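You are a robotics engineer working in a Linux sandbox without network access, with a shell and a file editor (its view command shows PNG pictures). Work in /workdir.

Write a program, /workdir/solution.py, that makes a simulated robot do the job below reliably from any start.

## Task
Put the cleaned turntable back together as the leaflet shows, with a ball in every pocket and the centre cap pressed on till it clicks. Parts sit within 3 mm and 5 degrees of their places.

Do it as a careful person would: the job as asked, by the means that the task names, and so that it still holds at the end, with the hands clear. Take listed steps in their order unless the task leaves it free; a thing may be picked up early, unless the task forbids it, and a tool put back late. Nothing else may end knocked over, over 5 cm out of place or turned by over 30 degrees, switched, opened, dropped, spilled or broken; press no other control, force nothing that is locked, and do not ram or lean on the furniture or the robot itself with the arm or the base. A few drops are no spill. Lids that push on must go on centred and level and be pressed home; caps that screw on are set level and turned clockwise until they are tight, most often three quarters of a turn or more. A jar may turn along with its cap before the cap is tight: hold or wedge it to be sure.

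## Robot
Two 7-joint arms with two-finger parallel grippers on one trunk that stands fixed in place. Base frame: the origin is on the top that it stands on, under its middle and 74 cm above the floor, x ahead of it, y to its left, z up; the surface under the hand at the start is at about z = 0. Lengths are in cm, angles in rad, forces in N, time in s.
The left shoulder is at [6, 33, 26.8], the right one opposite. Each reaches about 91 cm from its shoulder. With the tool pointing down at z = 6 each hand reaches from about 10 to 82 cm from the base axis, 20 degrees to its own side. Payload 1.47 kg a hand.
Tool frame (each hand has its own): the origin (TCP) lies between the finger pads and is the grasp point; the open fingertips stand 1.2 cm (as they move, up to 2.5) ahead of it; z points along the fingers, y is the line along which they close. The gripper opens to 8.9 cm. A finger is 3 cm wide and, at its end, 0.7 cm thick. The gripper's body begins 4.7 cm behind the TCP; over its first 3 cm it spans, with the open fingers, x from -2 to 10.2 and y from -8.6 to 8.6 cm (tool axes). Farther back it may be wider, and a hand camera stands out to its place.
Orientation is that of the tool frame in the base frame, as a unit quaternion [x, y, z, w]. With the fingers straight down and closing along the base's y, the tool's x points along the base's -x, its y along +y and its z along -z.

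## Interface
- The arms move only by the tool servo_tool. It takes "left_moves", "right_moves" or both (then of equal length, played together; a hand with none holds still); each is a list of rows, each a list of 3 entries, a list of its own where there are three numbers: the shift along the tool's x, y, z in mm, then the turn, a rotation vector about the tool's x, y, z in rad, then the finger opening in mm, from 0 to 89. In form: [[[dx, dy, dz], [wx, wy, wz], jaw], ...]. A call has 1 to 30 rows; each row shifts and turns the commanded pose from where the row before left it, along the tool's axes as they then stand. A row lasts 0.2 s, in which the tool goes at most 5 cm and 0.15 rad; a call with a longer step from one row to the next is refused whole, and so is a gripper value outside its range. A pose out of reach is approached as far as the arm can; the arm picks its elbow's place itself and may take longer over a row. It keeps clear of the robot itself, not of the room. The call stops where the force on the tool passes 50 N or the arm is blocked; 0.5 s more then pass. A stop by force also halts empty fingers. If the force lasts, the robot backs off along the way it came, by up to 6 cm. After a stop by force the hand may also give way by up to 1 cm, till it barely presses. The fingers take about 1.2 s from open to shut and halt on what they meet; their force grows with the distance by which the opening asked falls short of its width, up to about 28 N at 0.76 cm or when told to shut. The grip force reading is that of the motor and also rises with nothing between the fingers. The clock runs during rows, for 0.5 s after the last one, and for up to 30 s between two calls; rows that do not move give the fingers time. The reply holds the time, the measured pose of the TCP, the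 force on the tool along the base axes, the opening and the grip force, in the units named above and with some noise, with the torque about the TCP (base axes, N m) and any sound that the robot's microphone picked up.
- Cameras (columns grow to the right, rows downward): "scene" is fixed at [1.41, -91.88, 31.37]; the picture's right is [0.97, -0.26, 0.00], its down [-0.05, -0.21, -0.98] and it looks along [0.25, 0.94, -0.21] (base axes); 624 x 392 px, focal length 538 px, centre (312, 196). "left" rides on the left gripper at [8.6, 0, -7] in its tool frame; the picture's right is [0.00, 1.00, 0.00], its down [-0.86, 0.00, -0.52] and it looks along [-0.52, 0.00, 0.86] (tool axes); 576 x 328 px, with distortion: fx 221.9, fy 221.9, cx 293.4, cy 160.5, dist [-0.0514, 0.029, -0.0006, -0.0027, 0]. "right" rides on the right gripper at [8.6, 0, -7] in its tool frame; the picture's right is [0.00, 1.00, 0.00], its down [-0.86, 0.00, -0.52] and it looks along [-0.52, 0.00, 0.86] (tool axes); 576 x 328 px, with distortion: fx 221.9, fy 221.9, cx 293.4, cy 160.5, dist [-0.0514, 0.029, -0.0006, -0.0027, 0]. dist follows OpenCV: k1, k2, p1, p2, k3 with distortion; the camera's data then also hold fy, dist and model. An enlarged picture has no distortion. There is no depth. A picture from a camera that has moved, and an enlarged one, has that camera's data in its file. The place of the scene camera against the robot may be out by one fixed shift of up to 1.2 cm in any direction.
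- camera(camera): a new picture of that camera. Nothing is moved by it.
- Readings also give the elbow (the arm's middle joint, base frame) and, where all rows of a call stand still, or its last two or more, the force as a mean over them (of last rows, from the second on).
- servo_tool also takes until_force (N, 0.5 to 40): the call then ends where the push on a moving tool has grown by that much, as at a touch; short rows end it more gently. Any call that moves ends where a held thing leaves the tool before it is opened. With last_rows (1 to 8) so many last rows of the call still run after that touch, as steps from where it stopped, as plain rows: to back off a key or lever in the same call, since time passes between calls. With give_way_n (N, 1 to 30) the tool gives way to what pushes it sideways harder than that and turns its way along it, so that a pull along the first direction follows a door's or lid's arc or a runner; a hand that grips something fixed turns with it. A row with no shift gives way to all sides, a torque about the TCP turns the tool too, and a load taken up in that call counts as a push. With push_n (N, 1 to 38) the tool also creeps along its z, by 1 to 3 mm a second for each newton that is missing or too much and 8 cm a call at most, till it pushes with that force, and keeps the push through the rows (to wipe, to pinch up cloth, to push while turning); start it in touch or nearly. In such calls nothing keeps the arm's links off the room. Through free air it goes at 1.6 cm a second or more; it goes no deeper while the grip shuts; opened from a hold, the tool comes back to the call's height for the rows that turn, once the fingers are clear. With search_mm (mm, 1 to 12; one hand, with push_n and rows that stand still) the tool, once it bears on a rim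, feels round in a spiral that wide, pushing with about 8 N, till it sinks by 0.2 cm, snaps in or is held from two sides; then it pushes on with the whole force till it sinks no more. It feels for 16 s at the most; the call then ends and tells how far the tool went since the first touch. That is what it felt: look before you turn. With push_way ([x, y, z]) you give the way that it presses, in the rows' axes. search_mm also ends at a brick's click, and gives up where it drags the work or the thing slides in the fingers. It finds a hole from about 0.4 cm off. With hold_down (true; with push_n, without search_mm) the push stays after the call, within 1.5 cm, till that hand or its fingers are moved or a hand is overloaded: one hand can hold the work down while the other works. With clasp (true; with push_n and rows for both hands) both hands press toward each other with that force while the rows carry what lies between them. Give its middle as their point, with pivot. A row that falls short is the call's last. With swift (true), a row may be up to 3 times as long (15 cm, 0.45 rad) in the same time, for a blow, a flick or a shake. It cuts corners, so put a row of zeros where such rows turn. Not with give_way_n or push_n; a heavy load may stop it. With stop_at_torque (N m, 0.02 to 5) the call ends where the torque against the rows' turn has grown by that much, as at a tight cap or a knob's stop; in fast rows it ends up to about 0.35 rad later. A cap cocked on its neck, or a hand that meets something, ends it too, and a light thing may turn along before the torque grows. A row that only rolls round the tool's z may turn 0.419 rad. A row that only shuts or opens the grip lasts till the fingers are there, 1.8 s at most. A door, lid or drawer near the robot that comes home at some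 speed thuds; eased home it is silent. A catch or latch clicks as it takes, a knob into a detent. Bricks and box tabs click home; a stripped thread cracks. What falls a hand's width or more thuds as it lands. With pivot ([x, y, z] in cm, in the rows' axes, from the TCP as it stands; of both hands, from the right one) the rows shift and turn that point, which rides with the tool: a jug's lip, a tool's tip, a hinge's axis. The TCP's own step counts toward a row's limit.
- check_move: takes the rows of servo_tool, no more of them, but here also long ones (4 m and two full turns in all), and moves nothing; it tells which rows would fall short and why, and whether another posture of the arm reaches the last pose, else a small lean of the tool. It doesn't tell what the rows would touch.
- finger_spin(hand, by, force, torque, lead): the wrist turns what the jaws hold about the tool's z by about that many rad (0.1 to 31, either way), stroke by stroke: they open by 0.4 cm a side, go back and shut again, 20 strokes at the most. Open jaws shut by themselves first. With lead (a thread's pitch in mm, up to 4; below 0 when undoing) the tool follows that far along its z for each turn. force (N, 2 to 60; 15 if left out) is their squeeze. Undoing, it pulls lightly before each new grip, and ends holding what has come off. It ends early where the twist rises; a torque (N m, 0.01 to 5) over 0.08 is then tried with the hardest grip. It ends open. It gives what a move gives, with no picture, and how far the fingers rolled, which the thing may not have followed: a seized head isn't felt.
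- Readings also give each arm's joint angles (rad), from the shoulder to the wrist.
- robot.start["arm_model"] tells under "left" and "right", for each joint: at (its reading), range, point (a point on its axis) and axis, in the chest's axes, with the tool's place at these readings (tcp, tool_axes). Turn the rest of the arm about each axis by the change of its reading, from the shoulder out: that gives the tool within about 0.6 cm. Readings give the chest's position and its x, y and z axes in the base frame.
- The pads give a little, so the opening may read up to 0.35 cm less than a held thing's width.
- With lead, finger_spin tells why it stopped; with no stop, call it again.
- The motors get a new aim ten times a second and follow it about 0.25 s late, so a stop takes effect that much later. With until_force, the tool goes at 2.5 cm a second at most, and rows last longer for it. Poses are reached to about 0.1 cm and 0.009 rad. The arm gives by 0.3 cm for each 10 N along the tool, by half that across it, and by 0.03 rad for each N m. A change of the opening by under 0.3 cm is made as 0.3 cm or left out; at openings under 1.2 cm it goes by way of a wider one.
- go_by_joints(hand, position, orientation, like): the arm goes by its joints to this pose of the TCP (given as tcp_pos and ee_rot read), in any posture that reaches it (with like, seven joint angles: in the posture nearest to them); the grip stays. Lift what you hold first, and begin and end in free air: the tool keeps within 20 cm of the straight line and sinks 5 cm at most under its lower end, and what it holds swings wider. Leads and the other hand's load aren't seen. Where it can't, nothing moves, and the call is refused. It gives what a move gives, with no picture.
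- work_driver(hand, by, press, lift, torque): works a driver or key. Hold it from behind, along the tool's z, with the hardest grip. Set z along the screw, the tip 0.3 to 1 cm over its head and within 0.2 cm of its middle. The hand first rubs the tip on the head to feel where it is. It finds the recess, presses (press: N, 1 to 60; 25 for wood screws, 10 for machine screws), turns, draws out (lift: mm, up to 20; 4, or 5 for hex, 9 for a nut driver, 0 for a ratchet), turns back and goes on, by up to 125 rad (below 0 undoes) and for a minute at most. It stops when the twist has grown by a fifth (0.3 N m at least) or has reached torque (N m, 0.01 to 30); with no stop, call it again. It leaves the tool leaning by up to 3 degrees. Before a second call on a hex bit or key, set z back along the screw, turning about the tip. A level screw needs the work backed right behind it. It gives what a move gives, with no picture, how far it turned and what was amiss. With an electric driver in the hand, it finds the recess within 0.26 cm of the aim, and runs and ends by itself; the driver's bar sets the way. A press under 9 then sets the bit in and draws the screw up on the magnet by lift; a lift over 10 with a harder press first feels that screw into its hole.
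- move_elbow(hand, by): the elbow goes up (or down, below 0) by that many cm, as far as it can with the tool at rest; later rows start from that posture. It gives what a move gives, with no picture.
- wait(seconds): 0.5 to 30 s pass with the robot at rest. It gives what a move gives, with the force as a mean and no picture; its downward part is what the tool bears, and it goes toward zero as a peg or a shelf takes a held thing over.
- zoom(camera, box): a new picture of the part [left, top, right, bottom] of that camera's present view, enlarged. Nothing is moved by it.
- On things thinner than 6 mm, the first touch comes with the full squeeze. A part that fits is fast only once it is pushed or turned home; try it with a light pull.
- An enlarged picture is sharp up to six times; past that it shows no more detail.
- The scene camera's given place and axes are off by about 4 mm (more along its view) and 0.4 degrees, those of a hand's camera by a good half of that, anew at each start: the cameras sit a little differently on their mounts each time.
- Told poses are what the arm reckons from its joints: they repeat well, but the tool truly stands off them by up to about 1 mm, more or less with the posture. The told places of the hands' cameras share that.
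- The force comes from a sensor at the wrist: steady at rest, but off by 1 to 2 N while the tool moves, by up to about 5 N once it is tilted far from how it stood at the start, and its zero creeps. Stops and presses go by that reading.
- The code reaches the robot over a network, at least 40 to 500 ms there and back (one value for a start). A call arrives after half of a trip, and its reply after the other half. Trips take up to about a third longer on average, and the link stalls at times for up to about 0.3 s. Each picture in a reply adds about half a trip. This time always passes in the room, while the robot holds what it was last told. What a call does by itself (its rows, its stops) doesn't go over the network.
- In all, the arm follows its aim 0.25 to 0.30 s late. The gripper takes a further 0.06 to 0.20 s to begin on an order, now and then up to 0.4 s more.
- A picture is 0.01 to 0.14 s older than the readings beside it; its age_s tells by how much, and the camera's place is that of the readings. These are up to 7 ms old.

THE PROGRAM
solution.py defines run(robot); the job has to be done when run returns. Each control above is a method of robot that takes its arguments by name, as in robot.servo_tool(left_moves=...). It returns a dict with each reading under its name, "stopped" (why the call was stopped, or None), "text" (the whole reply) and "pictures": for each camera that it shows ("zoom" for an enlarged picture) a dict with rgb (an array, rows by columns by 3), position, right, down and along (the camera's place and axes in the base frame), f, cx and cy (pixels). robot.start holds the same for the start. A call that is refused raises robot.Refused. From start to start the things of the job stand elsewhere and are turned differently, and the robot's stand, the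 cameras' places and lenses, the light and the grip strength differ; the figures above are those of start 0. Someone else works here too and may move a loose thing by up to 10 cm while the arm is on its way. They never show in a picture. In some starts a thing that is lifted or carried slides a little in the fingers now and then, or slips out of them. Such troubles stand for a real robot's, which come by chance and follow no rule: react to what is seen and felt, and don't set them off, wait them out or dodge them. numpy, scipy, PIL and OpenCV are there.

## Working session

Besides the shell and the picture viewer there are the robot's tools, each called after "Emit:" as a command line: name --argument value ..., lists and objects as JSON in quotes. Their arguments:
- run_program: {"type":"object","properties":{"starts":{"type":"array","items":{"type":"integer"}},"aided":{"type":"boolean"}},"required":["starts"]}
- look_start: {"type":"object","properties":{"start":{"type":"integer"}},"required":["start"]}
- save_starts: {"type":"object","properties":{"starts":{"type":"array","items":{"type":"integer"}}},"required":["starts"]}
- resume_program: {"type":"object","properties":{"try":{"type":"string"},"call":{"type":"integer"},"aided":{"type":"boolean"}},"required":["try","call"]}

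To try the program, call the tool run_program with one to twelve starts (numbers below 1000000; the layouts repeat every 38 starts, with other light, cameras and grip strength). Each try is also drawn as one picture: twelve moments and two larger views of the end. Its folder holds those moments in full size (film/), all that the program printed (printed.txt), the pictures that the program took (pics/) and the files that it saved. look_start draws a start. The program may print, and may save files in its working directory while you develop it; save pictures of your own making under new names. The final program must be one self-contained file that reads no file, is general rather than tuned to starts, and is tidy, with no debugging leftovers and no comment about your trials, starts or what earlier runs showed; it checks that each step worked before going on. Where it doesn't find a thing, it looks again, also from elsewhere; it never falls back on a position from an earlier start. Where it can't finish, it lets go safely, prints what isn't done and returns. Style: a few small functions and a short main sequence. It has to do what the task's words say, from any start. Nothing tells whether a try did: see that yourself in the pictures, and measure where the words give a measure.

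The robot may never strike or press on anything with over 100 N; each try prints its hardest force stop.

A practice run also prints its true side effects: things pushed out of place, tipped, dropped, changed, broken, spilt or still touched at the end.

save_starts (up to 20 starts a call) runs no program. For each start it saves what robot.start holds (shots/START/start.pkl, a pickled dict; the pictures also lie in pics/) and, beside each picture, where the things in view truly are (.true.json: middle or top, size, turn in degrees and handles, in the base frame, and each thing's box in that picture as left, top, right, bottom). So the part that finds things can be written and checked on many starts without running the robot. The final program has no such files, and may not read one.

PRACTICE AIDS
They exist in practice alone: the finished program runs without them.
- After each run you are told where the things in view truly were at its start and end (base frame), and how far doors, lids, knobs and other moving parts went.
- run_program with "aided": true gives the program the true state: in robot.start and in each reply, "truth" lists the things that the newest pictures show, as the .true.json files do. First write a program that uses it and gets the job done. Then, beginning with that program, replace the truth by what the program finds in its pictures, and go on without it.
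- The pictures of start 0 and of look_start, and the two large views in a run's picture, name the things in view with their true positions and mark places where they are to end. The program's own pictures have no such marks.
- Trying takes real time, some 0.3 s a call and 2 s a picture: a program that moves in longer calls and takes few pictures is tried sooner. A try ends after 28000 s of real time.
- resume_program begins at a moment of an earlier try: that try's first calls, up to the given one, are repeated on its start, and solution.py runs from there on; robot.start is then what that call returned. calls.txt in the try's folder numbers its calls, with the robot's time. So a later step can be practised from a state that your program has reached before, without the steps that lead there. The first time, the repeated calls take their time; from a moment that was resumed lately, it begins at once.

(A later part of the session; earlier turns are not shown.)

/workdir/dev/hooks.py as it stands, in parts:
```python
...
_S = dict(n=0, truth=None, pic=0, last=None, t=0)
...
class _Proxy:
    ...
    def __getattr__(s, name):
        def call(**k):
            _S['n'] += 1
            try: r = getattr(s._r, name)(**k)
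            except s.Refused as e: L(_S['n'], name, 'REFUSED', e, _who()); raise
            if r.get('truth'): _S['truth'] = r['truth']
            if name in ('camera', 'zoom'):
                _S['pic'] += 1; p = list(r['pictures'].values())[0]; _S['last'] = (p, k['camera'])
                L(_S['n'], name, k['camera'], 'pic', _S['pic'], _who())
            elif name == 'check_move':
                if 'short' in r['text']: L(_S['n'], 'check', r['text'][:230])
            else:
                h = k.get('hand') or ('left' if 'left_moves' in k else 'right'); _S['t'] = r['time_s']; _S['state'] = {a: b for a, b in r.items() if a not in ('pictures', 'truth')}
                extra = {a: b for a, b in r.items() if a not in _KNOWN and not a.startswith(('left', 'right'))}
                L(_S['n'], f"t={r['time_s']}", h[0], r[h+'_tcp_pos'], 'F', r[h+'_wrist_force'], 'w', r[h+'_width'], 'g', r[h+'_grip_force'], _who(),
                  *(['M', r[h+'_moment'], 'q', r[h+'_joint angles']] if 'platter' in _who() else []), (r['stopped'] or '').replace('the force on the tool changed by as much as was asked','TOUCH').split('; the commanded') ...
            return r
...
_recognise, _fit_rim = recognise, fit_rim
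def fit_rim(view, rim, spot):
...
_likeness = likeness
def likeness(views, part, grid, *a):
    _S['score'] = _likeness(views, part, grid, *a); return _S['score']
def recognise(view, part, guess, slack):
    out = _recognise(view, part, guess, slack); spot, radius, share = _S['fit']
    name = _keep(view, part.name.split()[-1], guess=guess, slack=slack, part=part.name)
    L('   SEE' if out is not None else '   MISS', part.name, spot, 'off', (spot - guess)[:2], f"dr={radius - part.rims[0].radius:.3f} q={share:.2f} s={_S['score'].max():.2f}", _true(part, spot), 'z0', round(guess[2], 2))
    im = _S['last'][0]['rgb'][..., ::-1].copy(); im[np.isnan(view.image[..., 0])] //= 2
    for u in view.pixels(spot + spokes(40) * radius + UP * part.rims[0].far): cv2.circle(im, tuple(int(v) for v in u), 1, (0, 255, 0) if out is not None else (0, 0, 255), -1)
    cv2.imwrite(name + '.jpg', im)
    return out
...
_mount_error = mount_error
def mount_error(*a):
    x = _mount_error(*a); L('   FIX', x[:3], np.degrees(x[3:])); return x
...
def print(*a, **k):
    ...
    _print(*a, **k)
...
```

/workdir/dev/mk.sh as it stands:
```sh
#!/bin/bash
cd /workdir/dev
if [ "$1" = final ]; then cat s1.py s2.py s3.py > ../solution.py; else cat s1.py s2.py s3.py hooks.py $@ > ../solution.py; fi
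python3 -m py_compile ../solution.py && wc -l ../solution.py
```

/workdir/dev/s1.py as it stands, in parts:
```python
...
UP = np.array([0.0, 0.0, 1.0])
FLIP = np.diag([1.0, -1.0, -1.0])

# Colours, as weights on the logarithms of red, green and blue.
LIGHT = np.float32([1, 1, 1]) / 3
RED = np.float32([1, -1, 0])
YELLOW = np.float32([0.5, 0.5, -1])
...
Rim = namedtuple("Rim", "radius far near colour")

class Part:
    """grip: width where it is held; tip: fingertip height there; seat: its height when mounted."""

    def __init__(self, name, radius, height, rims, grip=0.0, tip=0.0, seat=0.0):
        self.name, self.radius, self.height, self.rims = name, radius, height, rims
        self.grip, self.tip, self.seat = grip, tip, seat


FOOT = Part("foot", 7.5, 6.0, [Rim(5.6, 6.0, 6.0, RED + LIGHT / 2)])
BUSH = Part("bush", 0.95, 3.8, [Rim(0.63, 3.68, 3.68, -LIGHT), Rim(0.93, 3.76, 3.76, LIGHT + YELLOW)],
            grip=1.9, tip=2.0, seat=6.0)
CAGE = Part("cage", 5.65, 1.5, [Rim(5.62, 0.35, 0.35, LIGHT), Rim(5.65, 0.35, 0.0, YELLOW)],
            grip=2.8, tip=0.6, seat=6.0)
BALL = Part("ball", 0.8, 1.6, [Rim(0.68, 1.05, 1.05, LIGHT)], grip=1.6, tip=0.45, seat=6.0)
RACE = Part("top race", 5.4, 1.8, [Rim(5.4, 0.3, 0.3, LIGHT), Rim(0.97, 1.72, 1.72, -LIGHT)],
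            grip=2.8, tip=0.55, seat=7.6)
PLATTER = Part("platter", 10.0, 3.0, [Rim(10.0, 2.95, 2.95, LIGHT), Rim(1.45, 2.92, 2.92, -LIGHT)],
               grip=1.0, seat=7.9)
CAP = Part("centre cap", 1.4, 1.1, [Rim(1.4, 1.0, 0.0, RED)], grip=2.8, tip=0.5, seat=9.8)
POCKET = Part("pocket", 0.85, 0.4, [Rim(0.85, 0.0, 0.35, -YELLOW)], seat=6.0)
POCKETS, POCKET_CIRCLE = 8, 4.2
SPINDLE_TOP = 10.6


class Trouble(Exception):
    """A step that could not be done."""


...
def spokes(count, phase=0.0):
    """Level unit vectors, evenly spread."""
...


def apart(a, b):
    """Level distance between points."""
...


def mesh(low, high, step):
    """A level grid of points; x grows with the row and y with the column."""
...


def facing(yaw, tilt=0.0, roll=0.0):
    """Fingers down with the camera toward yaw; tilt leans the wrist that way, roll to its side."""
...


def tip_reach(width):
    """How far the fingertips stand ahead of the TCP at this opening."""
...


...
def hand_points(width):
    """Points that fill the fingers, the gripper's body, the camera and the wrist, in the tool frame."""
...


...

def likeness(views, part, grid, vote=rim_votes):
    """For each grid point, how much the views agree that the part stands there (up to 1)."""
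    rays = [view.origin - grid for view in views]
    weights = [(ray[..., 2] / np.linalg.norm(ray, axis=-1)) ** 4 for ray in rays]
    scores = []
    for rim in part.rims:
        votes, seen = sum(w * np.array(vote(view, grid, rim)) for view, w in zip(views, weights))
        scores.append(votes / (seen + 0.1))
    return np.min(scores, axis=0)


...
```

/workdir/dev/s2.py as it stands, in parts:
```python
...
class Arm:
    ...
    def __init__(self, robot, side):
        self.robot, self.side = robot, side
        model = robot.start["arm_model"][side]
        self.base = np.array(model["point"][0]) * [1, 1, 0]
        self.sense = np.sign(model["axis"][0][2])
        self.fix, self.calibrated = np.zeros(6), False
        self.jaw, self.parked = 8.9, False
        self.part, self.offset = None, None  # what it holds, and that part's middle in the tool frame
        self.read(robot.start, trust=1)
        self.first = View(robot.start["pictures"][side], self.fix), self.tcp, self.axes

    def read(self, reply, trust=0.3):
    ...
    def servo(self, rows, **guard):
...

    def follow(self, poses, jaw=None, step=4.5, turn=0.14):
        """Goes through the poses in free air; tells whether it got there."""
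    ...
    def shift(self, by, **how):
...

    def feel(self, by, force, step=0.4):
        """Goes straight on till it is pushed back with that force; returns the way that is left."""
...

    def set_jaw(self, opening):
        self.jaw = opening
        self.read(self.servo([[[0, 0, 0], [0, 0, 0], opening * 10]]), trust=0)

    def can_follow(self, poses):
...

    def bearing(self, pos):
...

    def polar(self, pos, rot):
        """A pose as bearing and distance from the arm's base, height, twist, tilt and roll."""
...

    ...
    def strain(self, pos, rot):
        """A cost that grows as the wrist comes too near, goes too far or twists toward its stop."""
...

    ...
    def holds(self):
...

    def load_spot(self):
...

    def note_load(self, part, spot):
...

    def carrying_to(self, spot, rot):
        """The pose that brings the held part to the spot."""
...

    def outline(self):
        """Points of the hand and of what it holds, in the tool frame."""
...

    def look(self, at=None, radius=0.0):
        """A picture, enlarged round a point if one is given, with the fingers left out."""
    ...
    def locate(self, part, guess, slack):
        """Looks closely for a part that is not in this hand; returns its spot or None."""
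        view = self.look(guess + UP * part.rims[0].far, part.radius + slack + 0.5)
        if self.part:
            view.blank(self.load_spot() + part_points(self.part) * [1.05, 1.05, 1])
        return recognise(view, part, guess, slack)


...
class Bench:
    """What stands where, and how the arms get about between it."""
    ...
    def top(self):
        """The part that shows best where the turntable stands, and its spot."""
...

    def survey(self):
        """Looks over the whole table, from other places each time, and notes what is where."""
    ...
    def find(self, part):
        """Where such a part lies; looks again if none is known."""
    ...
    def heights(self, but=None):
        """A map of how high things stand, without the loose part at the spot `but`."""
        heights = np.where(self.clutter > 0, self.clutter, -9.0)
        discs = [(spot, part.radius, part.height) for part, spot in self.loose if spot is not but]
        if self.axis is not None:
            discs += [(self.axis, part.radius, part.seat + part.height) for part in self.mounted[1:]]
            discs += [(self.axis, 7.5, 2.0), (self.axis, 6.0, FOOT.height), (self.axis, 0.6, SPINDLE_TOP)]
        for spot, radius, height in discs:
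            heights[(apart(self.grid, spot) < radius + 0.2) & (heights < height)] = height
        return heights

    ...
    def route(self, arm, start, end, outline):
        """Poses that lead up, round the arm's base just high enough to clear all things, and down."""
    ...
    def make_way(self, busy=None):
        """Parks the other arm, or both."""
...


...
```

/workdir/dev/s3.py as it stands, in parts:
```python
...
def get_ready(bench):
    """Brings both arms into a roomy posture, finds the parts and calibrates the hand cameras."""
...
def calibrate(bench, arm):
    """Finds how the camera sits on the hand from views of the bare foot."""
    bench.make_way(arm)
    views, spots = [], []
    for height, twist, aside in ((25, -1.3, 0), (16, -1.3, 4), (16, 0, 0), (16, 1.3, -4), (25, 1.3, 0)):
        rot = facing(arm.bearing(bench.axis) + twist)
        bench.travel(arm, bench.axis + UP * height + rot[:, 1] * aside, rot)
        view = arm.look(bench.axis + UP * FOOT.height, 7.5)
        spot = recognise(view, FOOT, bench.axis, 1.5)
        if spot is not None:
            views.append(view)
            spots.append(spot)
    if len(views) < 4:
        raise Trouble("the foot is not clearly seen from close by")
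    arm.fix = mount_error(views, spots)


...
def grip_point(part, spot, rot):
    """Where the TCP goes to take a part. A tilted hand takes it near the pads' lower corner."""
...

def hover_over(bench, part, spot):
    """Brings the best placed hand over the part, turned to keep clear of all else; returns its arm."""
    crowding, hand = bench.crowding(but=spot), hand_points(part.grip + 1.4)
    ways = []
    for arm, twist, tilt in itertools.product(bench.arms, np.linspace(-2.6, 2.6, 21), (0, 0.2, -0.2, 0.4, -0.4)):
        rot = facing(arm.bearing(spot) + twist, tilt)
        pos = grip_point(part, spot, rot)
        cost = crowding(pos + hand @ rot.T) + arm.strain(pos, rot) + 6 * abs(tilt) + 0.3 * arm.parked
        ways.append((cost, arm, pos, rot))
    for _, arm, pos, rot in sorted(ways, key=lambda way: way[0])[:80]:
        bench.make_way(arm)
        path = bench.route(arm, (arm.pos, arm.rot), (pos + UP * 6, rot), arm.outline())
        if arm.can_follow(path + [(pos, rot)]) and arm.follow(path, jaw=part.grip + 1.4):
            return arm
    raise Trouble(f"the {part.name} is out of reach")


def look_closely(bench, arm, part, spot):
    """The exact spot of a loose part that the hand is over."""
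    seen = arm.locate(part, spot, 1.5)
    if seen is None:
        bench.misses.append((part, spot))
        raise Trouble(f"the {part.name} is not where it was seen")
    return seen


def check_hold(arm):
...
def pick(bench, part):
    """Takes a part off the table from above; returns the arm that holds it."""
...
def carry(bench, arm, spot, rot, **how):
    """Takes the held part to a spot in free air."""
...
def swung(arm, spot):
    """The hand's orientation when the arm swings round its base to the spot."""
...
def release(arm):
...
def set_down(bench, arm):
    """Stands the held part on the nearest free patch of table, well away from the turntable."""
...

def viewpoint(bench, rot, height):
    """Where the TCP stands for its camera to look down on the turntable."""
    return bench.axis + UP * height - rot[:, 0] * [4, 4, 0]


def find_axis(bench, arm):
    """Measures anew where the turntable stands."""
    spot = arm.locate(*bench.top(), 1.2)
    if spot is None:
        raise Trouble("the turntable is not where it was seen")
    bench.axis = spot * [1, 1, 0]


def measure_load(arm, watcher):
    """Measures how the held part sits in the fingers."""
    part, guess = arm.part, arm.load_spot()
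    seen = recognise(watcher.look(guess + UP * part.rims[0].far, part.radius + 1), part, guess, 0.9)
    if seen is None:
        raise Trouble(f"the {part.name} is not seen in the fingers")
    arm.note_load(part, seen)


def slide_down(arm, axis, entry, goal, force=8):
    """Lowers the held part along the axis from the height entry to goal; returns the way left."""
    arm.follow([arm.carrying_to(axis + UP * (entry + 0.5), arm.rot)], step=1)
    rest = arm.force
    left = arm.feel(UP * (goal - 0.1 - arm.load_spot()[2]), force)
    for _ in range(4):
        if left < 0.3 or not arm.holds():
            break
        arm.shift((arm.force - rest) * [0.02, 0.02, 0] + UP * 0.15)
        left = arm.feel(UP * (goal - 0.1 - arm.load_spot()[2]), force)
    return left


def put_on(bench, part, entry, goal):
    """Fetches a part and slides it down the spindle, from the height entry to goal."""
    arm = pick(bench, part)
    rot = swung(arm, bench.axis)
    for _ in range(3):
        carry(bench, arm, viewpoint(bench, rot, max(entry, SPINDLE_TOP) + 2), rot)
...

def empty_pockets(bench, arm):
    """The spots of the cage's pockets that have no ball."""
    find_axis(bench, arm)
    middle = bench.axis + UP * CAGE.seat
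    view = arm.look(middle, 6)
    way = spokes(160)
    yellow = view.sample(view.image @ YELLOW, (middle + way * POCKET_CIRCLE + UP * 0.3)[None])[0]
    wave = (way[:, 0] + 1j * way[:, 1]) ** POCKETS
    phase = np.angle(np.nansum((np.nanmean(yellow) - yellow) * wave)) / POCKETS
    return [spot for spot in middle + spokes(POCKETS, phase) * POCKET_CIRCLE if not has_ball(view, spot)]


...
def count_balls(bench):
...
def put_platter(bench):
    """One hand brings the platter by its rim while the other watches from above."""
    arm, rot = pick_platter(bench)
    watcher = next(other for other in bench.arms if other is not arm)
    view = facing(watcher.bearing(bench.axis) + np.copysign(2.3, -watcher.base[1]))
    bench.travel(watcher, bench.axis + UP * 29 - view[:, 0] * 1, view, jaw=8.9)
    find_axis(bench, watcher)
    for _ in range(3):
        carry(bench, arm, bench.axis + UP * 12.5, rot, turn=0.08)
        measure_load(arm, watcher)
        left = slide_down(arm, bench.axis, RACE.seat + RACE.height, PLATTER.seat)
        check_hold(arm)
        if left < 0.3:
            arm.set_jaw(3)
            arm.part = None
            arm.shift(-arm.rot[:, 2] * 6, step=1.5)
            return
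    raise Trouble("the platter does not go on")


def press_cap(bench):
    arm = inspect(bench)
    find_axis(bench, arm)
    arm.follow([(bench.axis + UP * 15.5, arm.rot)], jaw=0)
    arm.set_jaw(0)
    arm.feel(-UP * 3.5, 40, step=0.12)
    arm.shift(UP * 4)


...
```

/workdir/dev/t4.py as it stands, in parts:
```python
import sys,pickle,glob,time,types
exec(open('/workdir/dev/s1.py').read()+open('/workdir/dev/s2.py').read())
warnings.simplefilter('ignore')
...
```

```bash
cd /workdir/dev && cp s1.py s1_old.py && cp s2.py s2_old.py && cp s3.py s3_old.py && python3 - <<'EOF'
import re
s = open('s1.py').read()
a = s.index('class Part:'); b = s.index('class Trouble')
s = s[:a] + '''class Part:
    """rims: what tells it from the table; mark: the rim that shows against any background;
    grip and tip: the opening and the fingertips' height that it is taken with;
    face: the height of the face that it is pressed on; seat: where it stands when mounted."""

    def __init__(self, name, radius, height, rims, mark=None, grip=0.0, tip=0.0, face=0.0, seat=0.0):
        self.name, self.radius, self.height, self.rims, self.mark = name, radius, height, rims, mark or rims[0]
        self.grip, self.tip, self.face, self.seat = grip, tip, face, seat


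FOOT = Part("foot", 7.5, 6.0, [Rim(5.6, 6.0, 6.0, RED + LIGHT / 2)])
BUSH = Part("bush", 0.95, 3.8, [Rim(0.63, 3.68, 3.68, -LIGHT), Rim(0.93, 3.76, 3.76, LIGHT + YELLOW)],
            grip=1.9, tip=2.0, seat=6.0)
CAGE = Part("cage", 5.65, 1.5, [Rim(5.62, 0.35, 0.35, LIGHT), Rim(5.65, 0.35, 0.0, YELLOW)],
            mark=Rim(1.0, 1.47, 1.47, -LIGHT), grip=2.8, tip=0.6, face=0.4, seat=6.0)
BALL = Part("ball", 0.8, 1.6, [Rim(0.68, 1.05, 1.05, LIGHT)], grip=1.6, tip=0.45, seat=6.0)
RACE = Part("top race", 5.4, 1.8, [Rim(5.4, 0.3, 0.3, LIGHT), Rim(0.97, 1.72, 1.72, -LIGHT)],
            mark=Rim(0.97, 1.72, 1.72, -LIGHT), grip=2.8, tip=0.55, face=0.3, seat=7.6)
PLATTER = Part("platter", 10.0, 3.0, [Rim(10.0, 2.95, 2.95, LIGHT), Rim(1.45, 2.92, 2.92, -LIGHT)],
               grip=1.0, face=3.0, seat=7.9)
CAP = Part("centre cap", 1.4, 1.1, [Rim(1.4, 1.0, 0.0, RED)], grip=2.8, tip=0.5, face=1.1, seat=9.8)
SPINDLE = Part("spindle", 0.6, 10.6, [Rim(0.6, 10.45, 10.45, -YELLOW)])
POCKETS, POCKET_CIRCLE = 8, 4.2


''' + s[b:]
s = s.replace('''def likeness(views, part, grid, vote=rim_votes):
    """For each grid point, how much the views agree that the part stands there (up to 1)."""''', '''def likeness(views, rims, grid, vote=rim_votes):
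    """For each grid point, how much the views agree that these rims stand there (up to 1)."""''').replace('''    for rim in part.rims:
        votes, seen''', '''    for rim in rims:
        votes, seen''')
a = s.index('def recognise'); b = s.index('def mount_error')
s = s[:a] + '''def recognise(view, rims, guess, slack):
    """The spot of these rims within slack of the guess and at its height, or None if there is none."""
    rim = rims[0]
    span = rim.radius + slack + 0.8
    grid = mesh(guess - span, guess + span, min(0.25, rim.radius / 5)) + UP * guess[2]
    score = likeness([view], rims, grid) * (apart(grid, guess) <= slack)
    spot, radius, share = fit_rim(view, rim, grid[np.unravel_index(score.argmax(), score.shape)])
    right_size = abs(radius - rim.radius) < 0.12 + rim.radius / 20
    return spot if score.max() > 0.25 and share > 0.4 and right_size else None


''' + s[b:]
open('s1.py', 'w').write(s)

s = open('s2.py').read()
s = s.replace("self.fix, self.calibrated = np.zeros(6), False", "self.fix = np.zeros(6)")
s = s.replace("return recognise(view, part, guess, slack)", "return recognise(view, part.rims, guess, slack)")
s = s.replace("likeness(views, part, grid", "likeness(views, part.rims, grid")
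s = s.replace("(self.axis, 0.6, SPINDLE_TOP)", "(self.axis, 0.6, SPINDLE.height)")
s = s.replace('''    def set_jaw(self''', '''    def push(self, force, rock=0.0, **how):
        """Pushes down with that force for a while, rocking by that angle or else giving way sideways."""
        phase = np.linspace(0, 6 * np.pi, 25)
        lean = spokes(1, phase[:, None])[:, 0] if False else np.column_stack([np.cos(phase), np.sin(phase), 0 * phase])
        lean *= rock * np.sin(phase / 6)[:, None] ** 0.5 if rock else 0
        rows = [[[0, 0, 0], turn.tolist(), self.jaw * 10] for turn in np.diff(np.nan_to_num(lean), axis=0)]
        how = how or ({"pivot": [0, 0, 2.4]} if rock else {"give_way_n": 2})
        self.read(self.servo(rows, push_n=force, push_way=(-UP @ self.rot).tolist(), **how), trust=1)

    def tip_height(self):
        return self.tcp[2] + self.axes[2, 2] * tip_reach(self.width)

    def set_jaw(self''')
open('s2.py', 'w').write(s)

s = open('hooks.py').read()
s = s.replace('''def likeness(views, part, grid, *a):
    _S['score'] = _likeness(views, part, grid, *a)''', '''def likeness(views, part, grid, *a):
    _S['score'] = _likeness(views, part, grid, *a)''')
s = s.replace('''def recognise(view, part, guess, slack):
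    out = _recognise(view, part, guess, slack); spot, radius, share = _S['fit']
''', '''def recognise(view, rims, guess, slack):
    out = _recognise(view, rims, guess, slack); spot, radius, share = _S['fit']
    part = next(p for p in (FOOT, BUSH, CAGE, BALL, RACE, PLATTER, CAP, SPINDLE) if any(rims[0] is r for r in p.rims + [p.mark]))
''').replace("radius - part.rims[0].radius", "radius - rims[0].radius").replace("UP * part.rims[0].far", "UP * rims[0].far")
s = s.replace("extra = {a: b for a, b in r.items() if a not in _KNOWN and not a.startswith(('left', 'right'))}", "extra = {a: b for a, b in r.items() if a not in _KNOWN and not a.startswith(('left', 'right', 'stopped'))}")
open('hooks.py', 'w').write(s)
EOF
python3 - <<'EOF'
s = open('/workdir/dev/s2.py').read()
a = s.index("    def push(self"); b = s.index("    def tip_height")
s = s[:a] + '''    def push(self, force, rock=0.0, **how):
        """Pushes down with that force for some seconds, while the hand rocks round by that angle."""
        lean = np.tile(spokes(8), (3, 1)) * rock * np.hanning(24)[:, None] ** 0.3
        rows = [[[0, 0, 0], turn.tolist(), self.jaw * 10] for turn in np.diff(lean, axis=0)]
        self.read(self.servo(rows, push_n=force, push_way=(-UP @ self.rot).tolist(), **how), trust=1)

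''' + s[b:]
open('/workdir/dev/s2.py', 'w').write(s)

s = open('/workdir/dev/s3.py').read()
s = s.replace("recognise(view, FOOT, bench.axis, 1.5)", "recognise(view, FOOT.rims, bench.axis, 1.5)")
a = s.index("def hover_over"); b = s.index("def look_closely")
s = s[:a] + '''def approach(bench, ways, rise, jaw):
    """Of the ways (cost, arm, pos, rot), goes to stand over the cheapest in reach; returns its arm."""
    for _, arm, pos, rot in sorted(ways, key=lambda way: way[0])[:80]:
        bench.make_way(arm)
        path = bench.route(arm, (arm.pos, arm.rot), (pos + UP * rise, rot), arm.outline())
        if arm.can_follow(path + [(pos, rot)]) and arm.follow(path, jaw=jaw):
            return arm
    raise Trouble("neither hand gets to where it is needed")


def hover_over(bench, part, spot):
    """Brings the best placed hand over a loose part, turned to keep clear of all else."""
    crowding, hand = bench.crowding(but=spot), hand_points(part.grip + 1.4)
    ways = []
    for arm, twist, tilt in itertools.product(bench.arms, TWISTS, (0, 0.2, -0.2, 0.4, -0.4)):
        rot = facing(arm.bearing(spot) + twist, tilt)
        pos = grip_point(part, spot, rot)
        cost = crowding(pos + hand @ rot.T) + arm.strain(pos, rot) + 6 * abs(tilt) + 0.3 * arm.parked
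        ways.append((cost, arm, pos, rot))
    return approach(bench, ways, 6, part.grip + 1.4)


''' + s[b:]
a = s.index("def viewpoint"); b = s.index("def empty_pockets")
s = s[:a] + '''def viewpoint(bench, rot, height):
    """Where the TCP stands for its camera to look down on the turntable."""
    return bench.axis + UP * height - rot[:, 0] * [4, 4, 0]


def stand_over(bench, height, rise, jaw, back=0.0):
    """Brings an empty, level hand over the turntable, from where it can go down by rise to the height."""
    ways = []
    for arm, twist in itertools.product(bench.arms, TWISTS):
        rot = facing(arm.bearing(bench.axis) + twist)
        pos = bench.axis + UP * height - rot[:, 0] * back
        cost = arm.strain(pos, rot) + abs(twist - arm.polar(arm.pos, arm.rot)[3]) / 3 + 2 * arm.parked
        ways.append((cost, arm, pos, rot))
    return approach(bench, ways, rise, jaw)


def find_axis(bench, arm):
    """Measures anew where the turntable stands."""
    spot = arm.locate(*bench.top(), 1.2)
    if spot is None:
        raise Trouble("the turntable is not where it was seen")
    bench.axis = spot * [1, 1, 0]


def measure_load(arm, watcher):
    """Measures how the held part sits in the fingers."""
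    part, guess = arm.part, arm.load_spot()
    view = watcher.look(guess + UP * part.mark.far, part.mark.radius + 1.5)
    seen = recognise(view, [part.mark], guess, 0.9)
    if seen is not None:
        arm.note_load(part, seen)


def slide_down(arm, axis, entry, goal):
    """Lets the held part down the axis toward the goal; tells whether it got past the entry."""
    arm.follow([arm.carrying_to(axis + UP * (entry + 0.4), arm.rot)], step=1)
    arm.feel(UP * (goal - 0.1 - arm.load_spot()[2]), 5, step=0.15)
    if arm.holds() and arm.load_spot()[2] > entry - 0.12:
        arm.push(9, search_mm=5)
    check_hold(arm)
    return arm.load_spot()[2] < entry - 0.12


def put_on(bench, part, entry, goal):
    """Fetches a part and slides it onto the spindle, past the height entry and toward the goal."""
    arm = pick(bench, part)
    rot = swung(arm, bench.axis)
    carry(bench, arm, viewpoint(bench, rot, max(entry, SPINDLE.height) + 2), rot)
    find_axis(bench, arm)
    measure_load(arm, arm)
    arm.follow([arm.carrying_to(bench.axis + UP * arm.load_spot()[2], rot)], step=2)
    if not slide_down(arm, bench.axis, entry, goal):
        raise Trouble(f"the {part.name} does not go on")
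    release(arm)


def press_home(bench, part, jaw):
    """Presses on a part with the fingertips, harder and harder, till they feel it at its seat."""
    home = part.seat + part.face
    arm = stand_over(bench, home + tip_reach(jaw), 12.4 - home, jaw)
    arm.feel(UP * (home - 0.1 - arm.tip_height()), 4, step=0.3)
    for force, rock in ((8, 0), (18, 0), (28, 0), (38, 0), (38, 0.04), (38, 0), (38, 0.06), (38, 0)):
        arm.push(force, rock, **({"pivot": [0, 0, 2.4]} if rock else {"give_way_n": 2}))
        error = arm.tip_height() - home
        if error < 0.18:
            break
    arm.shift(UP * 2, step=1)
    if abs(error) > 0.25:
        raise Trouble(f"the {part.name} is felt {error:.1f} cm off its seat")


def inspect(bench):
    return stand_over(bench, 19, 0, 7, back=4)


''' + s[b:]
a = s.index("def press_cap")
s = s[:a] + '''def recover(bench):
    """Gets both hands free and clear after a trouble, and looks over the table anew."""
    for arm in bench.arms:
        if arm.part is not None and arm.holds():
            set_down(bench, arm)
        elif not arm.parked:
            arm.set_jaw(max(arm.jaw, arm.width + 1))
            arm.part = None
    bench.survey()


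def persist(bench, step, *args):
    for left in (2, 1, 0):
        try:
            return step(bench, *args)
        except Trouble as trouble:
            if not left:
                raise
            print(f"Trying again: {trouble}.")
            recover(bench)


def run(robot):
    warnings.simplefilter("ignore", RuntimeWarning)
    bench = Bench(robot)
    get_ready(bench)
    persist(bench, put_on, BUSH, SPINDLE.height, BUSH.seat)
    bench.mounted.append(BUSH)
    persist(bench, put_on, CAGE, 9.8, CAGE.seat)
    press_home(bench, CAGE, 3.8)
    bench.mounted.append(CAGE)
    for _ in range(8):
        persist(bench, put_ball)
        count_balls(bench)
    persist(bench, put_on, RACE, 9.8, RACE.seat)
    press_home(bench, RACE, 3.8)
    bench.mounted.append(RACE)
    if apart(bench.find(CAP), bench.axis) < 16.5:
        set_down(bench, pick(bench, CAP))
    put_platter(bench)
    press_home(bench, PLATTER, 5)
    bench.mounted.append(PLATTER)
    persist(bench, put_on, CAP, 10.9, 10.5)
    press_home(bench, CAP, 0)
    bench.make_way()
'''
s = s.replace('''        left = slide_down(arm, bench.axis, RACE.seat + RACE.height, PLATTER.seat)
        check_hold(arm)
        if left < 0.3:
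''', '''        if slide_down(arm, bench.axis, RACE.seat + RACE.height, PLATTER.seat):
''')
open('/workdir/dev/s3.py', 'w').write(s)
s = open('/workdir/dev/s1.py').read()
s = s.replace("FLIP = np.diag([1.0, -1.0, -1.0])\n", "FLIP = np.diag([1.0, -1.0, -1.0])\nTWISTS = np.linspace(-2.6, 2.6, 21)  # the turns of the wrist that are tried\n")
open('/workdir/dev/s1.py', 'w').write(s)
EOF
./mk.sh && python3 -m pyflakes ../solution.py 2>/dev/null | head
```

```text
1026 ../solution.py
```

Emit:
run_program --starts '[0,2,5,9]' --aided true

```text
start 0: the program ran to its end; ended at 523 s after 277 calls; force stops 0; side effects: tt cap is still touched; picture: runs/019_start0/film.png
truly, at the start (base frame, cm): brass bush middle [13.5, -14.4, 1.9], turned -151.0 degrees; ball cage middle [25.7, -36.4, 0.7], turned 119.0 degrees; steel ball middle [36.5, -23.6, 0.8], turned -98.0 degrees; steel ball middle [50.3, -30.9, 0.8], turned -175.0 degrees; steel ball middle [45.9, -20.1, 0.8], turned 18.0 degrees; steel ball middle [49.2, -6.8, 0.8], turned 15.0 degrees; steel ball middle [49.1, -25.2, 0.8], turned 95.0 degrees; steel ball middle [32.8, -25.4, 0.8], turned -85.0 degrees; steel ball middle [48.7, -16.3, 0.8], turned -133.0 degrees; steel ball middle [20.5, -9.4, 0.8], turned 110.0 degrees; top race middle [43.7, 5.3, 0.9], turned -107.0 degrees; turntable platter middle [22.9, 10.5, 1.5], turned 14.0 degrees; centre cap middle [19.0, -19.9, 0.6], turned 165.0 degrees; ball holder middle [42.1, -38.5, 0.7], turned -90.0 degrees; leaflet middle [63.5, -13.0, 13.3], turned -90.0 degrees; turntable foot middle [33.6, -13.0, 5.3], turned -90.0 degrees
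truly, at the end (base frame, cm): brass bush middle [33.6, -13.0, 7.9], turned -124.0 degrees; ball cage middle [33.7, -12.9, 6.7], turned 165.0 degrees; steel ball middle [35.6, -16.6, 6.8], turned -90.0 degrees; steel ball middle [32.5, -17.0, 6.8], turned -111.0 degrees; steel ball middle [30.0, -15.0, 6.8], turned 21.0 degrees; top race middle [33.7, -13.0, 8.5], turned -121.0 degrees; turntable platter middle [22.9, 10.5, 1.5], turned 14.0 degrees; centre cap middle [17.1, -21.2, 3.1], turned 163.0 degrees; turntable foot middle [33.6, -13.0, 5.3], turned -90.0 degrees; ball holder middle [42.1, -38.5, 0.7], turned -90.0 degrees
ench, pick(bench, CAP))
    ~~~~~~~~^^^^^^^^^^^^^^^^^^^^^^^^^
  File "solution.py", line 685, in set_down
    carry(bench, arm, spot + UP * 1.2, swung(arm, spot))
    ~~~~~^^^^^^^^^^^^^^^^^^^^^^^^^^^^^^^^^^^^^^^^^^^^^^^
  File "solution.py", line 664, in carry
    raise Trouble(f"the arm did not get there with the {arm.part.name}")
<run_path>.Trouble: the arm did not get there with the centre cap

start 2: the program ran to its end; ended at 633 s after 320 calls; force stops 1, the hardest at 51 N; side effects: none; picture: runs/019_start2/film.png
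truly, at the start (base frame, cm): brass bush middle [40.1, 19.2, 1.9], turned -141.0 degrees; ball cage middle [19.6, -20.7, 0.7], turned 179.0 degrees; steel ball middle [52.8, -26.1, 0.8], turned -116.0 degrees; steel ball middle [41.5, 1.1, 0.8], turned -93.0 degrees; steel ball middle [59.3, -16.5, 0.8], turned 28.0 degrees; steel ball middle [41.5, -26.8, 0.8], turned 66.0 degrees; steel ball middle [10.8, 6.6, 0.8], turned -133.0 degrees; steel ball middle [38.8, 6.6, 0.8], turned 22.0 degrees; steel ball middle [45.8, -15.8, 0.8], turned 6.0 degrees; steel ball middle [58.3, -20.4, 0.8], turned 160.0 degrees; top race middle [37.0, 27.8, 0.9], turned -95.0 degrees; turntable platter middle [32.6, 49.4, 1.5], turned 16.0 degrees; centre cap middle [27.6, -9.4, 0.6], turned 85.0 degrees; turntable foot middle [28.6, 12.0, 5.3], turned -90.0 degrees; leaflet middle [57.4, 12.2, 13.3], turned -88.0 degrees; ball holder middle [37.1, -13.5, 0.7], turned -90.0 degrees
truly, at the end (base frame, cm): brass bush middle [28.6, 12.0, 7.9], turned -161.0 degrees; ball cage middle [28.7, 11.9, 6.7], turned -148.0 degrees; steel ball middle [24.5, 12.9, 6.8], turned 131.0 degrees; steel ball middle [32.7, 10.9, 6.8], turned 33.0 degrees; top race middle [28.6, 11.9, 8.5], turned -128.0 degrees; turntable platter middle [28.8, 51.6, 2.0], turned 10.0 degrees; centre cap middle [27.6, -9.4, 0.6], turned 85.0 degrees; turntable foot middle [28.6, 12.0, 5.3], turned -90.0 degrees; heart topper middle [31.8, 78.3, 5.4], turned -90.0 degrees; cake candle middle [26.6, 78.3, 5.0], turned -90.0 degrees; sugar rose middle [21.4, 78.3, 2.7], turned -90.0 degrees; cake candle middle [26.6, 83.5, 5.0], turned -90.0 degrees; cake candle middle [31.8, 83.5, 5.0], turned -90.0 degrees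; sugar rose middle [21.4, 83.5, 2.7], turned -90.0 degrees; decoration block middle [26.6, 83.5, 1.5], turned -90.0 degrees; leaflet middle [57.4, 12.2, 13.3], turned -88.0 degrees
Trying again: the bush is not in the fingers.
Trying again: the cage is not in the fingers.
.py", line 889, in put_platter
    carry(bench, arm, bench.axis + UP * 12.5, rot, turn=0.08)
    ~~~~~^^^^^^^^^^^^^^^^^^^^^^^^^^^^^^^^^^^^^^^^^^^^^^^^^^^^
  File "solution.py", line 662, in carry
    check_hold(arm)
    ~~~~~~~~~~^^^^^
  File "solution.py", line 638, in check_hold
    raise Trouble(f"the {arm.part.name} is not in the fingers")
<run_path>.Trouble: the platter is not in the fingers

start 5: the program ran to its end; ended at 475 s after 269 calls; force stops 0; side effects: tt platter is still touched; picture: runs/019_start5/film.png
truly, at the start (base frame, cm): brass bush middle [16.2, 6.0, 1.9], turned -97.0 degrees; ball cage middle [25.1, -26.5, 0.7], turned 175.0 degrees; steel ball middle [18.8, 10.6, 0.8], turned 72.0 degrees; steel ball middle [24.6, -13.2, 0.8], turned -159.0 degrees; steel ball middle [50.2, -29.7, 0.8], turned 63.0 degrees; steel ball middle [30.7, -14.1, 0.8], turned 87.0 degrees; steel ball middle [47.0, -7.3, 0.8], turned 62.0 degrees; steel ball middle [41.7, -31.1, 0.8], turned 110.0 degrees; steel ball middle [28.5, -4.8, 0.8], turned 144.0 degrees; steel ball middle [35.0, -6.2, 0.8], turned -68.0 degrees; top race middle [34.0, 22.2, 0.9], turned -92.0 degrees; turntable platter middle [30.0, 42.3, 1.5], turned 175.0 degrees; centre cap middle [24.4, -8.5, 0.6], turned 90.0 degrees; turntable foot middle [33.6, 7.0, 5.3], turned -90.0 degrees; ball holder middle [42.1, -18.5, 0.7], turned -90.0 degrees; leaflet middle [62.5, 10.1, 13.3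], turned -91.0 degrees
truly, at the end (base frame, cm): brass bush middle [33.6, 7.0, 7.9], turned -73.0 degrees; ball cage middle [33.7, 6.9, 6.7], turned -155.0 degrees; steel ball middle [37.5, 5.4, 6.8], turned 112.0 degrees; top race middle [33.6, 7.0, 8.5], turned -115.0 degrees; turntable platter middle [36.8, 28.2, 16.7], turned 147.0 degrees; centre cap middle [24.4, -8.5, 0.6], turned 90.0 degrees; turntable foot middle [33.6, 7.0, 5.3], turned -90.0 degrees; leaflet middle [62.5, 10.1, 13.3], turned -91.0 degrees; ball holder middle [42.1, -18.5, 0.7], turned -90.0 degrees
n run
    put_platter(bench)
    ~~~~~~~~~~~^^^^^^^
  File "solution.py", line 889, in put_platter
    carry(bench, arm, bench.axis + UP * 12.5, rot, turn=0.08)
    ~~~~~^^^^^^^^^^^^^^^^^^^^^^^^^^^^^^^^^^^^^^^^^^^^^^^^^^^^
  File "solution.py", line 664, in carry
    raise Trouble(f"the arm did not get there with the {arm.part.name}")
<run_path>.Trouble: the arm did not get there with the platter

start 9: the program ran to its end; ended at 598 s after 364 calls; force stops 1, the hardest at 50 N; side effects: none; picture: runs/019_start9/film.png
truly, at the start (base frame, cm): brass bush middle [34.2, -6.1, 1.9], turned -129.0 degrees; ball cage middle [10.1, -16.9, 0.7], turned 84.0 degrees; steel ball middle [27.6, -8.9, 0.8], turned 100.0 degrees; steel ball middle [45.0, -1.9, 0.8], turned 149.0 degrees; steel ball middle [17.2, 9.0, 0.8], turned 75.0 degrees; steel ball middle [31.3, -31.0, 0.8], turned -178.0 degrees; steel ball middle [45.0, 3.8, 0.8], turned -34.0 degrees; steel ball middle [61.2, -19.4, 0.8], turned 77.0 degrees; steel ball middle [21.8, -25.8, 0.8], turned 10.0 degrees; steel ball middle [49.8, -8.4, 0.8], turned -101.0 degrees; top race middle [41.9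, 22.1, 0.9], turned -93.0 degrees; turntable platter middle [42.0, 42.9, 1.5], turned 100.0 degrees; centre cap middle [11.7, 4.9, 0.6], turned -25.0 degrees; turntable foot middle [33.6, 7.0, 5.3], turned -90.0 degrees; ball holder middle [42.1, -18.5, 0.7], turned -90.0 degrees; leaflet middle [63.5, 7.0, 13.3], turned -90.0 degrees
truly, at the end (base frame, cm): brass bush middle [33.6, 7.0, 7.9], turned -118.0 degrees; ball cage middle [33.6, 6.9, 6.7], turned 126.0 degrees; steel ball middle [31.0, 10.3, 6.8], turned 142.0 degrees; steel ball middle [37.7, 6.3, 6.8], turned -19.0 degrees; top race middle [33.6, 7.0, 8.5], turned -118.0 degrees; turntable platter middle [33.6, 7.0, 9.4], turned 42.0 degrees; centre cap middle [33.6, 7.0, 10.5], turned 8.0 degrees; heart topper middle [36.8, 73.3, 5.4], turned -90.0 degrees; cake candle middle [31.6, 73.3, 5.0], turned -90.0 degrees; sugar rose middle [26.4, 73.3, 2.7], turned -90.0 degrees; chocolate brownie middle [30.6, -70.0, 1.1], turned -96.0 degrees; cake candle middle [31.6, 78.5, 5.0], turned -90.0 degrees; cake candle middle [36.8, 78.5, 5.0], turned -90.0 degrees; sugar rose middle [26.4, 78.5, 2.7], turned -90.0 degrees; decoration block middle [31.6, 78.5, 1.5], turned -90.0 degrees; cake candle middle [36.8, 83.7, 5.0], turned -90.0 degrees
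Trying again: the fingers met something on their way round the ball.
```

```bash
cd /workdir && for s in 0 2 5 9; do echo "== $s"; grep "press_home\|slide_down" runs/019_start$s/log.txt | grep -v "follow<" | sed 's/<put_on<persist//; s/ g [0-9.]* / /' | cut -c1-210; done
```

```text
== 0
69 t=150.6 l [33.53, -13.0, 10.5] F [-2.6, -1.8, 2.0] w 1.88 feel<slide_down  
85 t=182.0 r [33.05, -13.27, 12.82] F [0.1, 0.1, 0.2] w 2.76 feel<slide_down stopped in row 7 (right hand): TOUCH 
90 t=190.7 r [33.44, -12.9, 12.53] F [-0.1, 0.0, -0.1] w 3.68 feel<press_home stopped in row 11 (right hand): TOUCH 
91 t=196.2 r [33.48, -12.89, 12.25] F [-1.0, -0.6, 6.7] w 3.68 push<press_home  
92 t=201.7 r [33.5, -12.92, 10.85] F [-1.4, -0.4, 15.7] w 3.77 push<press_home  
93 t=207.3 r [33.41, -12.77, 8.97] F [2.0, 1.8, 24.9] w 3.51 push<press_home  
260 t=484.6 r [33.57, -12.92, 10.62] F [-0.1, -0.5, 1.5] w 2.76 feel<slide_down  
265 t=494.9 r [33.49, -12.86, 10.39] F [0.6, 0.2, 0.9] w 3.72 feel<press_home stopped in row 16 (right hand): TOUCH 
266 t=500.5 r [33.59, -12.8, 10.38] F [0.0, -0.6, 8.5] w 3.77 push<press_home  
== 2
81 t=203.2 l [28.66, 12.01, 10.55] F [0.1, 0.7, 2.3] w 1.87 feel<slide_down  
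123 t=301.0 l [28.51, 12.16, 12.59] F [0.3, 0.1, 0.0] w 2.73 feel<slide_down stopped in row 7 (left hand): TOUCH 
128 t=308.6 l [28.52, 11.99, 12.48] F [-0.1, 0.1, 0.0] w 3.72 feel<press_home stopped in row 10 (left hand): TOUCH 
129 t=313.9 l [28.61, 11.94, 12.28] F [-1.5, -0.2, 8.1] w 3.76 push<press_home  
130 t=319.2 l [28.63, 11.9, 12.2] F [-1.8, 1.4, 17.7] w 3.85 push<press_home  
131 t=324.6 l [28.64, 11.9, 11.45] F [0.3, -0.1, 27.6] w 3.63 push<press_home  
132 t=328.9 l [28.64, 11.77, 8.85] F [-4.2, 2.5, 9.6] w 3.85 push<press_home stopped in row 19 (left hand): the force on the tool passed its limit at 51 N (the readings are from after the stop) {'stops so far':
300 t=581.4 l [28.5, 12.08, 10.56] F [-0.3, -0.2, 1.4] w 2.79 feel<slide_down  {'stops so far': '1, the hardest at 51 N'}
305 t=590.4 l [28.53, 12.05, 10.32] F [0.0, -0.2, 0.5] w 3.76 feel<press_home stopped in row 16 (left hand): TOUCH {'stops so far': '1, the hardest at 51 N'}
306 t=595.7 l [28.65, 11.94, 10.34] F [-0.8, 0.0, 8.1] w 3.76 push<press_home  {'stops so far': '1, the hardest at 51 N'}
== 5
55 t=125.5 l [33.58, 6.86, 14.74] F [0.3, 0.3, -0.2] w 1.89 feel<slide_down stopped in row 7 (left hand): TOUCH 
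70 t=147.0 l [33.91, 6.81, 12.9] F [0.2, 0.4, 0.5] w 2.75 feel<slide_down stopped in row 6 (left hand): TOUCH 
71 t=158.7 l [33.56, 6.83, 12.35] F [1.0, 0.5, 0.5] w 2.75 push<slide_down stopped in row 23 (left hand): it sank and bears again, or is held from two sides {'the left tool went since the first touch': [-0.41, 
76 t=166.3 l [33.62, 6.94, 12.25] F [0.5, 0.5, 0.2] w 3.65 feel<press_home stopped in row 11 (left hand): TOUCH 
77 t=171.6 l [33.6, 6.95, 12.2] F [0.1, 1.9, 9.3] w 3.68 push<press_home  
78 t=176.9 l [33.62, 6.93, 11.97] F [-1.4, 1.7, 19.1] w 3.76 push<press_home  
79 t=182.1 l [33.64, 6.95, 10.27] F [-0.4, 0.5, 24.6] w 3.84 push<press_home  
80 t=188.2 l [33.65, 6.89, 8.93] F [1.8, -1.9, 37.9] w 3.65 push<press_home  
249 t=423.2 l [33.62, 6.9, 10.71] F [0.2, 0.6, 0.0] w 2.8 feel<slide_down  
254 t=431.6 l [33.64, 6.9, 10.34] F [-0.1, 0.9, 3.6] w 3.76 feel<press_home  
255 t=436.9 l [33.69, 6.88, 10.33] F [-0.4, 2.3, 7.9] w 3.76 push<press_home  
== 9
55 t=130.1 l [33.73, 6.91, 10.6] F [-0.1, -0.4, 0.4] w 1.89 feel<slide_down stopped in row 30 (left hand): TOUCH 
72 t=151.6 l [33.65, 6.99, 11.92] F [-0.4, -0.1, 0.5] w 2.79 feel<slide_down stopped in row 12 (left hand): TOUCH 
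77 t=159.2 l [33.61, 6.91, 11.72] F [0.0, -0.2, 1.0] w 3.68 feel<press_home stopped in row 13 (left hand): TOUCH 
78 t=164.4 l [33.58, 6.91, 11.71] F [0.6, 0.3, 8.0] w 3.72 push<press_home  
79 t=169.6 l [33.66, 6.78, 11.17] F [-0.7, 1.1, 17.4] w 3.8 push<press_home  
80 t=175.8 l [33.63, 6.73, 8.89] F [0.8, -1.0, 24.0] w 3.93 push<press_home  
311 t=481.1 l [33.58, 6.96, 10.61] F [-0.3, 0.3, -0.7] w 2.72 feel<slide_down  {'stops so far': '1, the hardest at 50 N'}
316 t=489.5 l [33.6, 6.85, 10.36] F [-0.4, 0.6, 3.5] w 3.68 feel<press_home  {'stops so far': '1, the hardest at 50 N'}
317 t=494.7 l [33.64, 6.87, 10.34] F [-1.5, 1.3, 7.7] w 3.68 push<press_home  {'stops so far': '1, the hardest at 50 N'}
334 t=537.5 l [33.42, 16.57, 10.35] F [-0.1, 0.8, -2.5] w 1.0 feel<slide_down<put_platter M [0.27, 0.0, 0.03] q [1.496, -1.117, -2.053, 2.716, 0.529, 0.791, -0.941]  {'stops so far': '1, the hardest at 50 N'}
341 t=554.4 l [33.4, 6.89, 13.21] F [-0.1, 0.0, 1.3] w 4.97 feel<press_home stopped in row 6 (left hand): TOUCH {'stops so far': '1, the hardest at 50 N'}
342 t=559.6 l [33.43, 6.85, 13.17] F [-0.3, 2.2, 8.4] w 5.04 push<press_home  {'stops so far': '1, the hardest at 50 N'}
356 t=579.0 l [33.49, 6.86, 13.4] F [-0.2, 0.3, 0.8] w 2.72 feel<slide_down stopped in row 6 (left hand): TOUCH {'stops so far': '1, the hardest at 50 N'}
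361 t=586.9 l [33.47, 6.81, 13.49] F [0.1, 0.1, 1.2] w 0.0 feel<press_home stopped in row 6 (left hand): TOUCH {'stops so far': '1, the hardest at 50 N'}
362 t=592.1 l [33.51, 6.81, 13.46] F [-1.0, 1.0, 8.1] w 0.0 push<press_home  {'stops so far': '1, the hardest at 50 N'}
```

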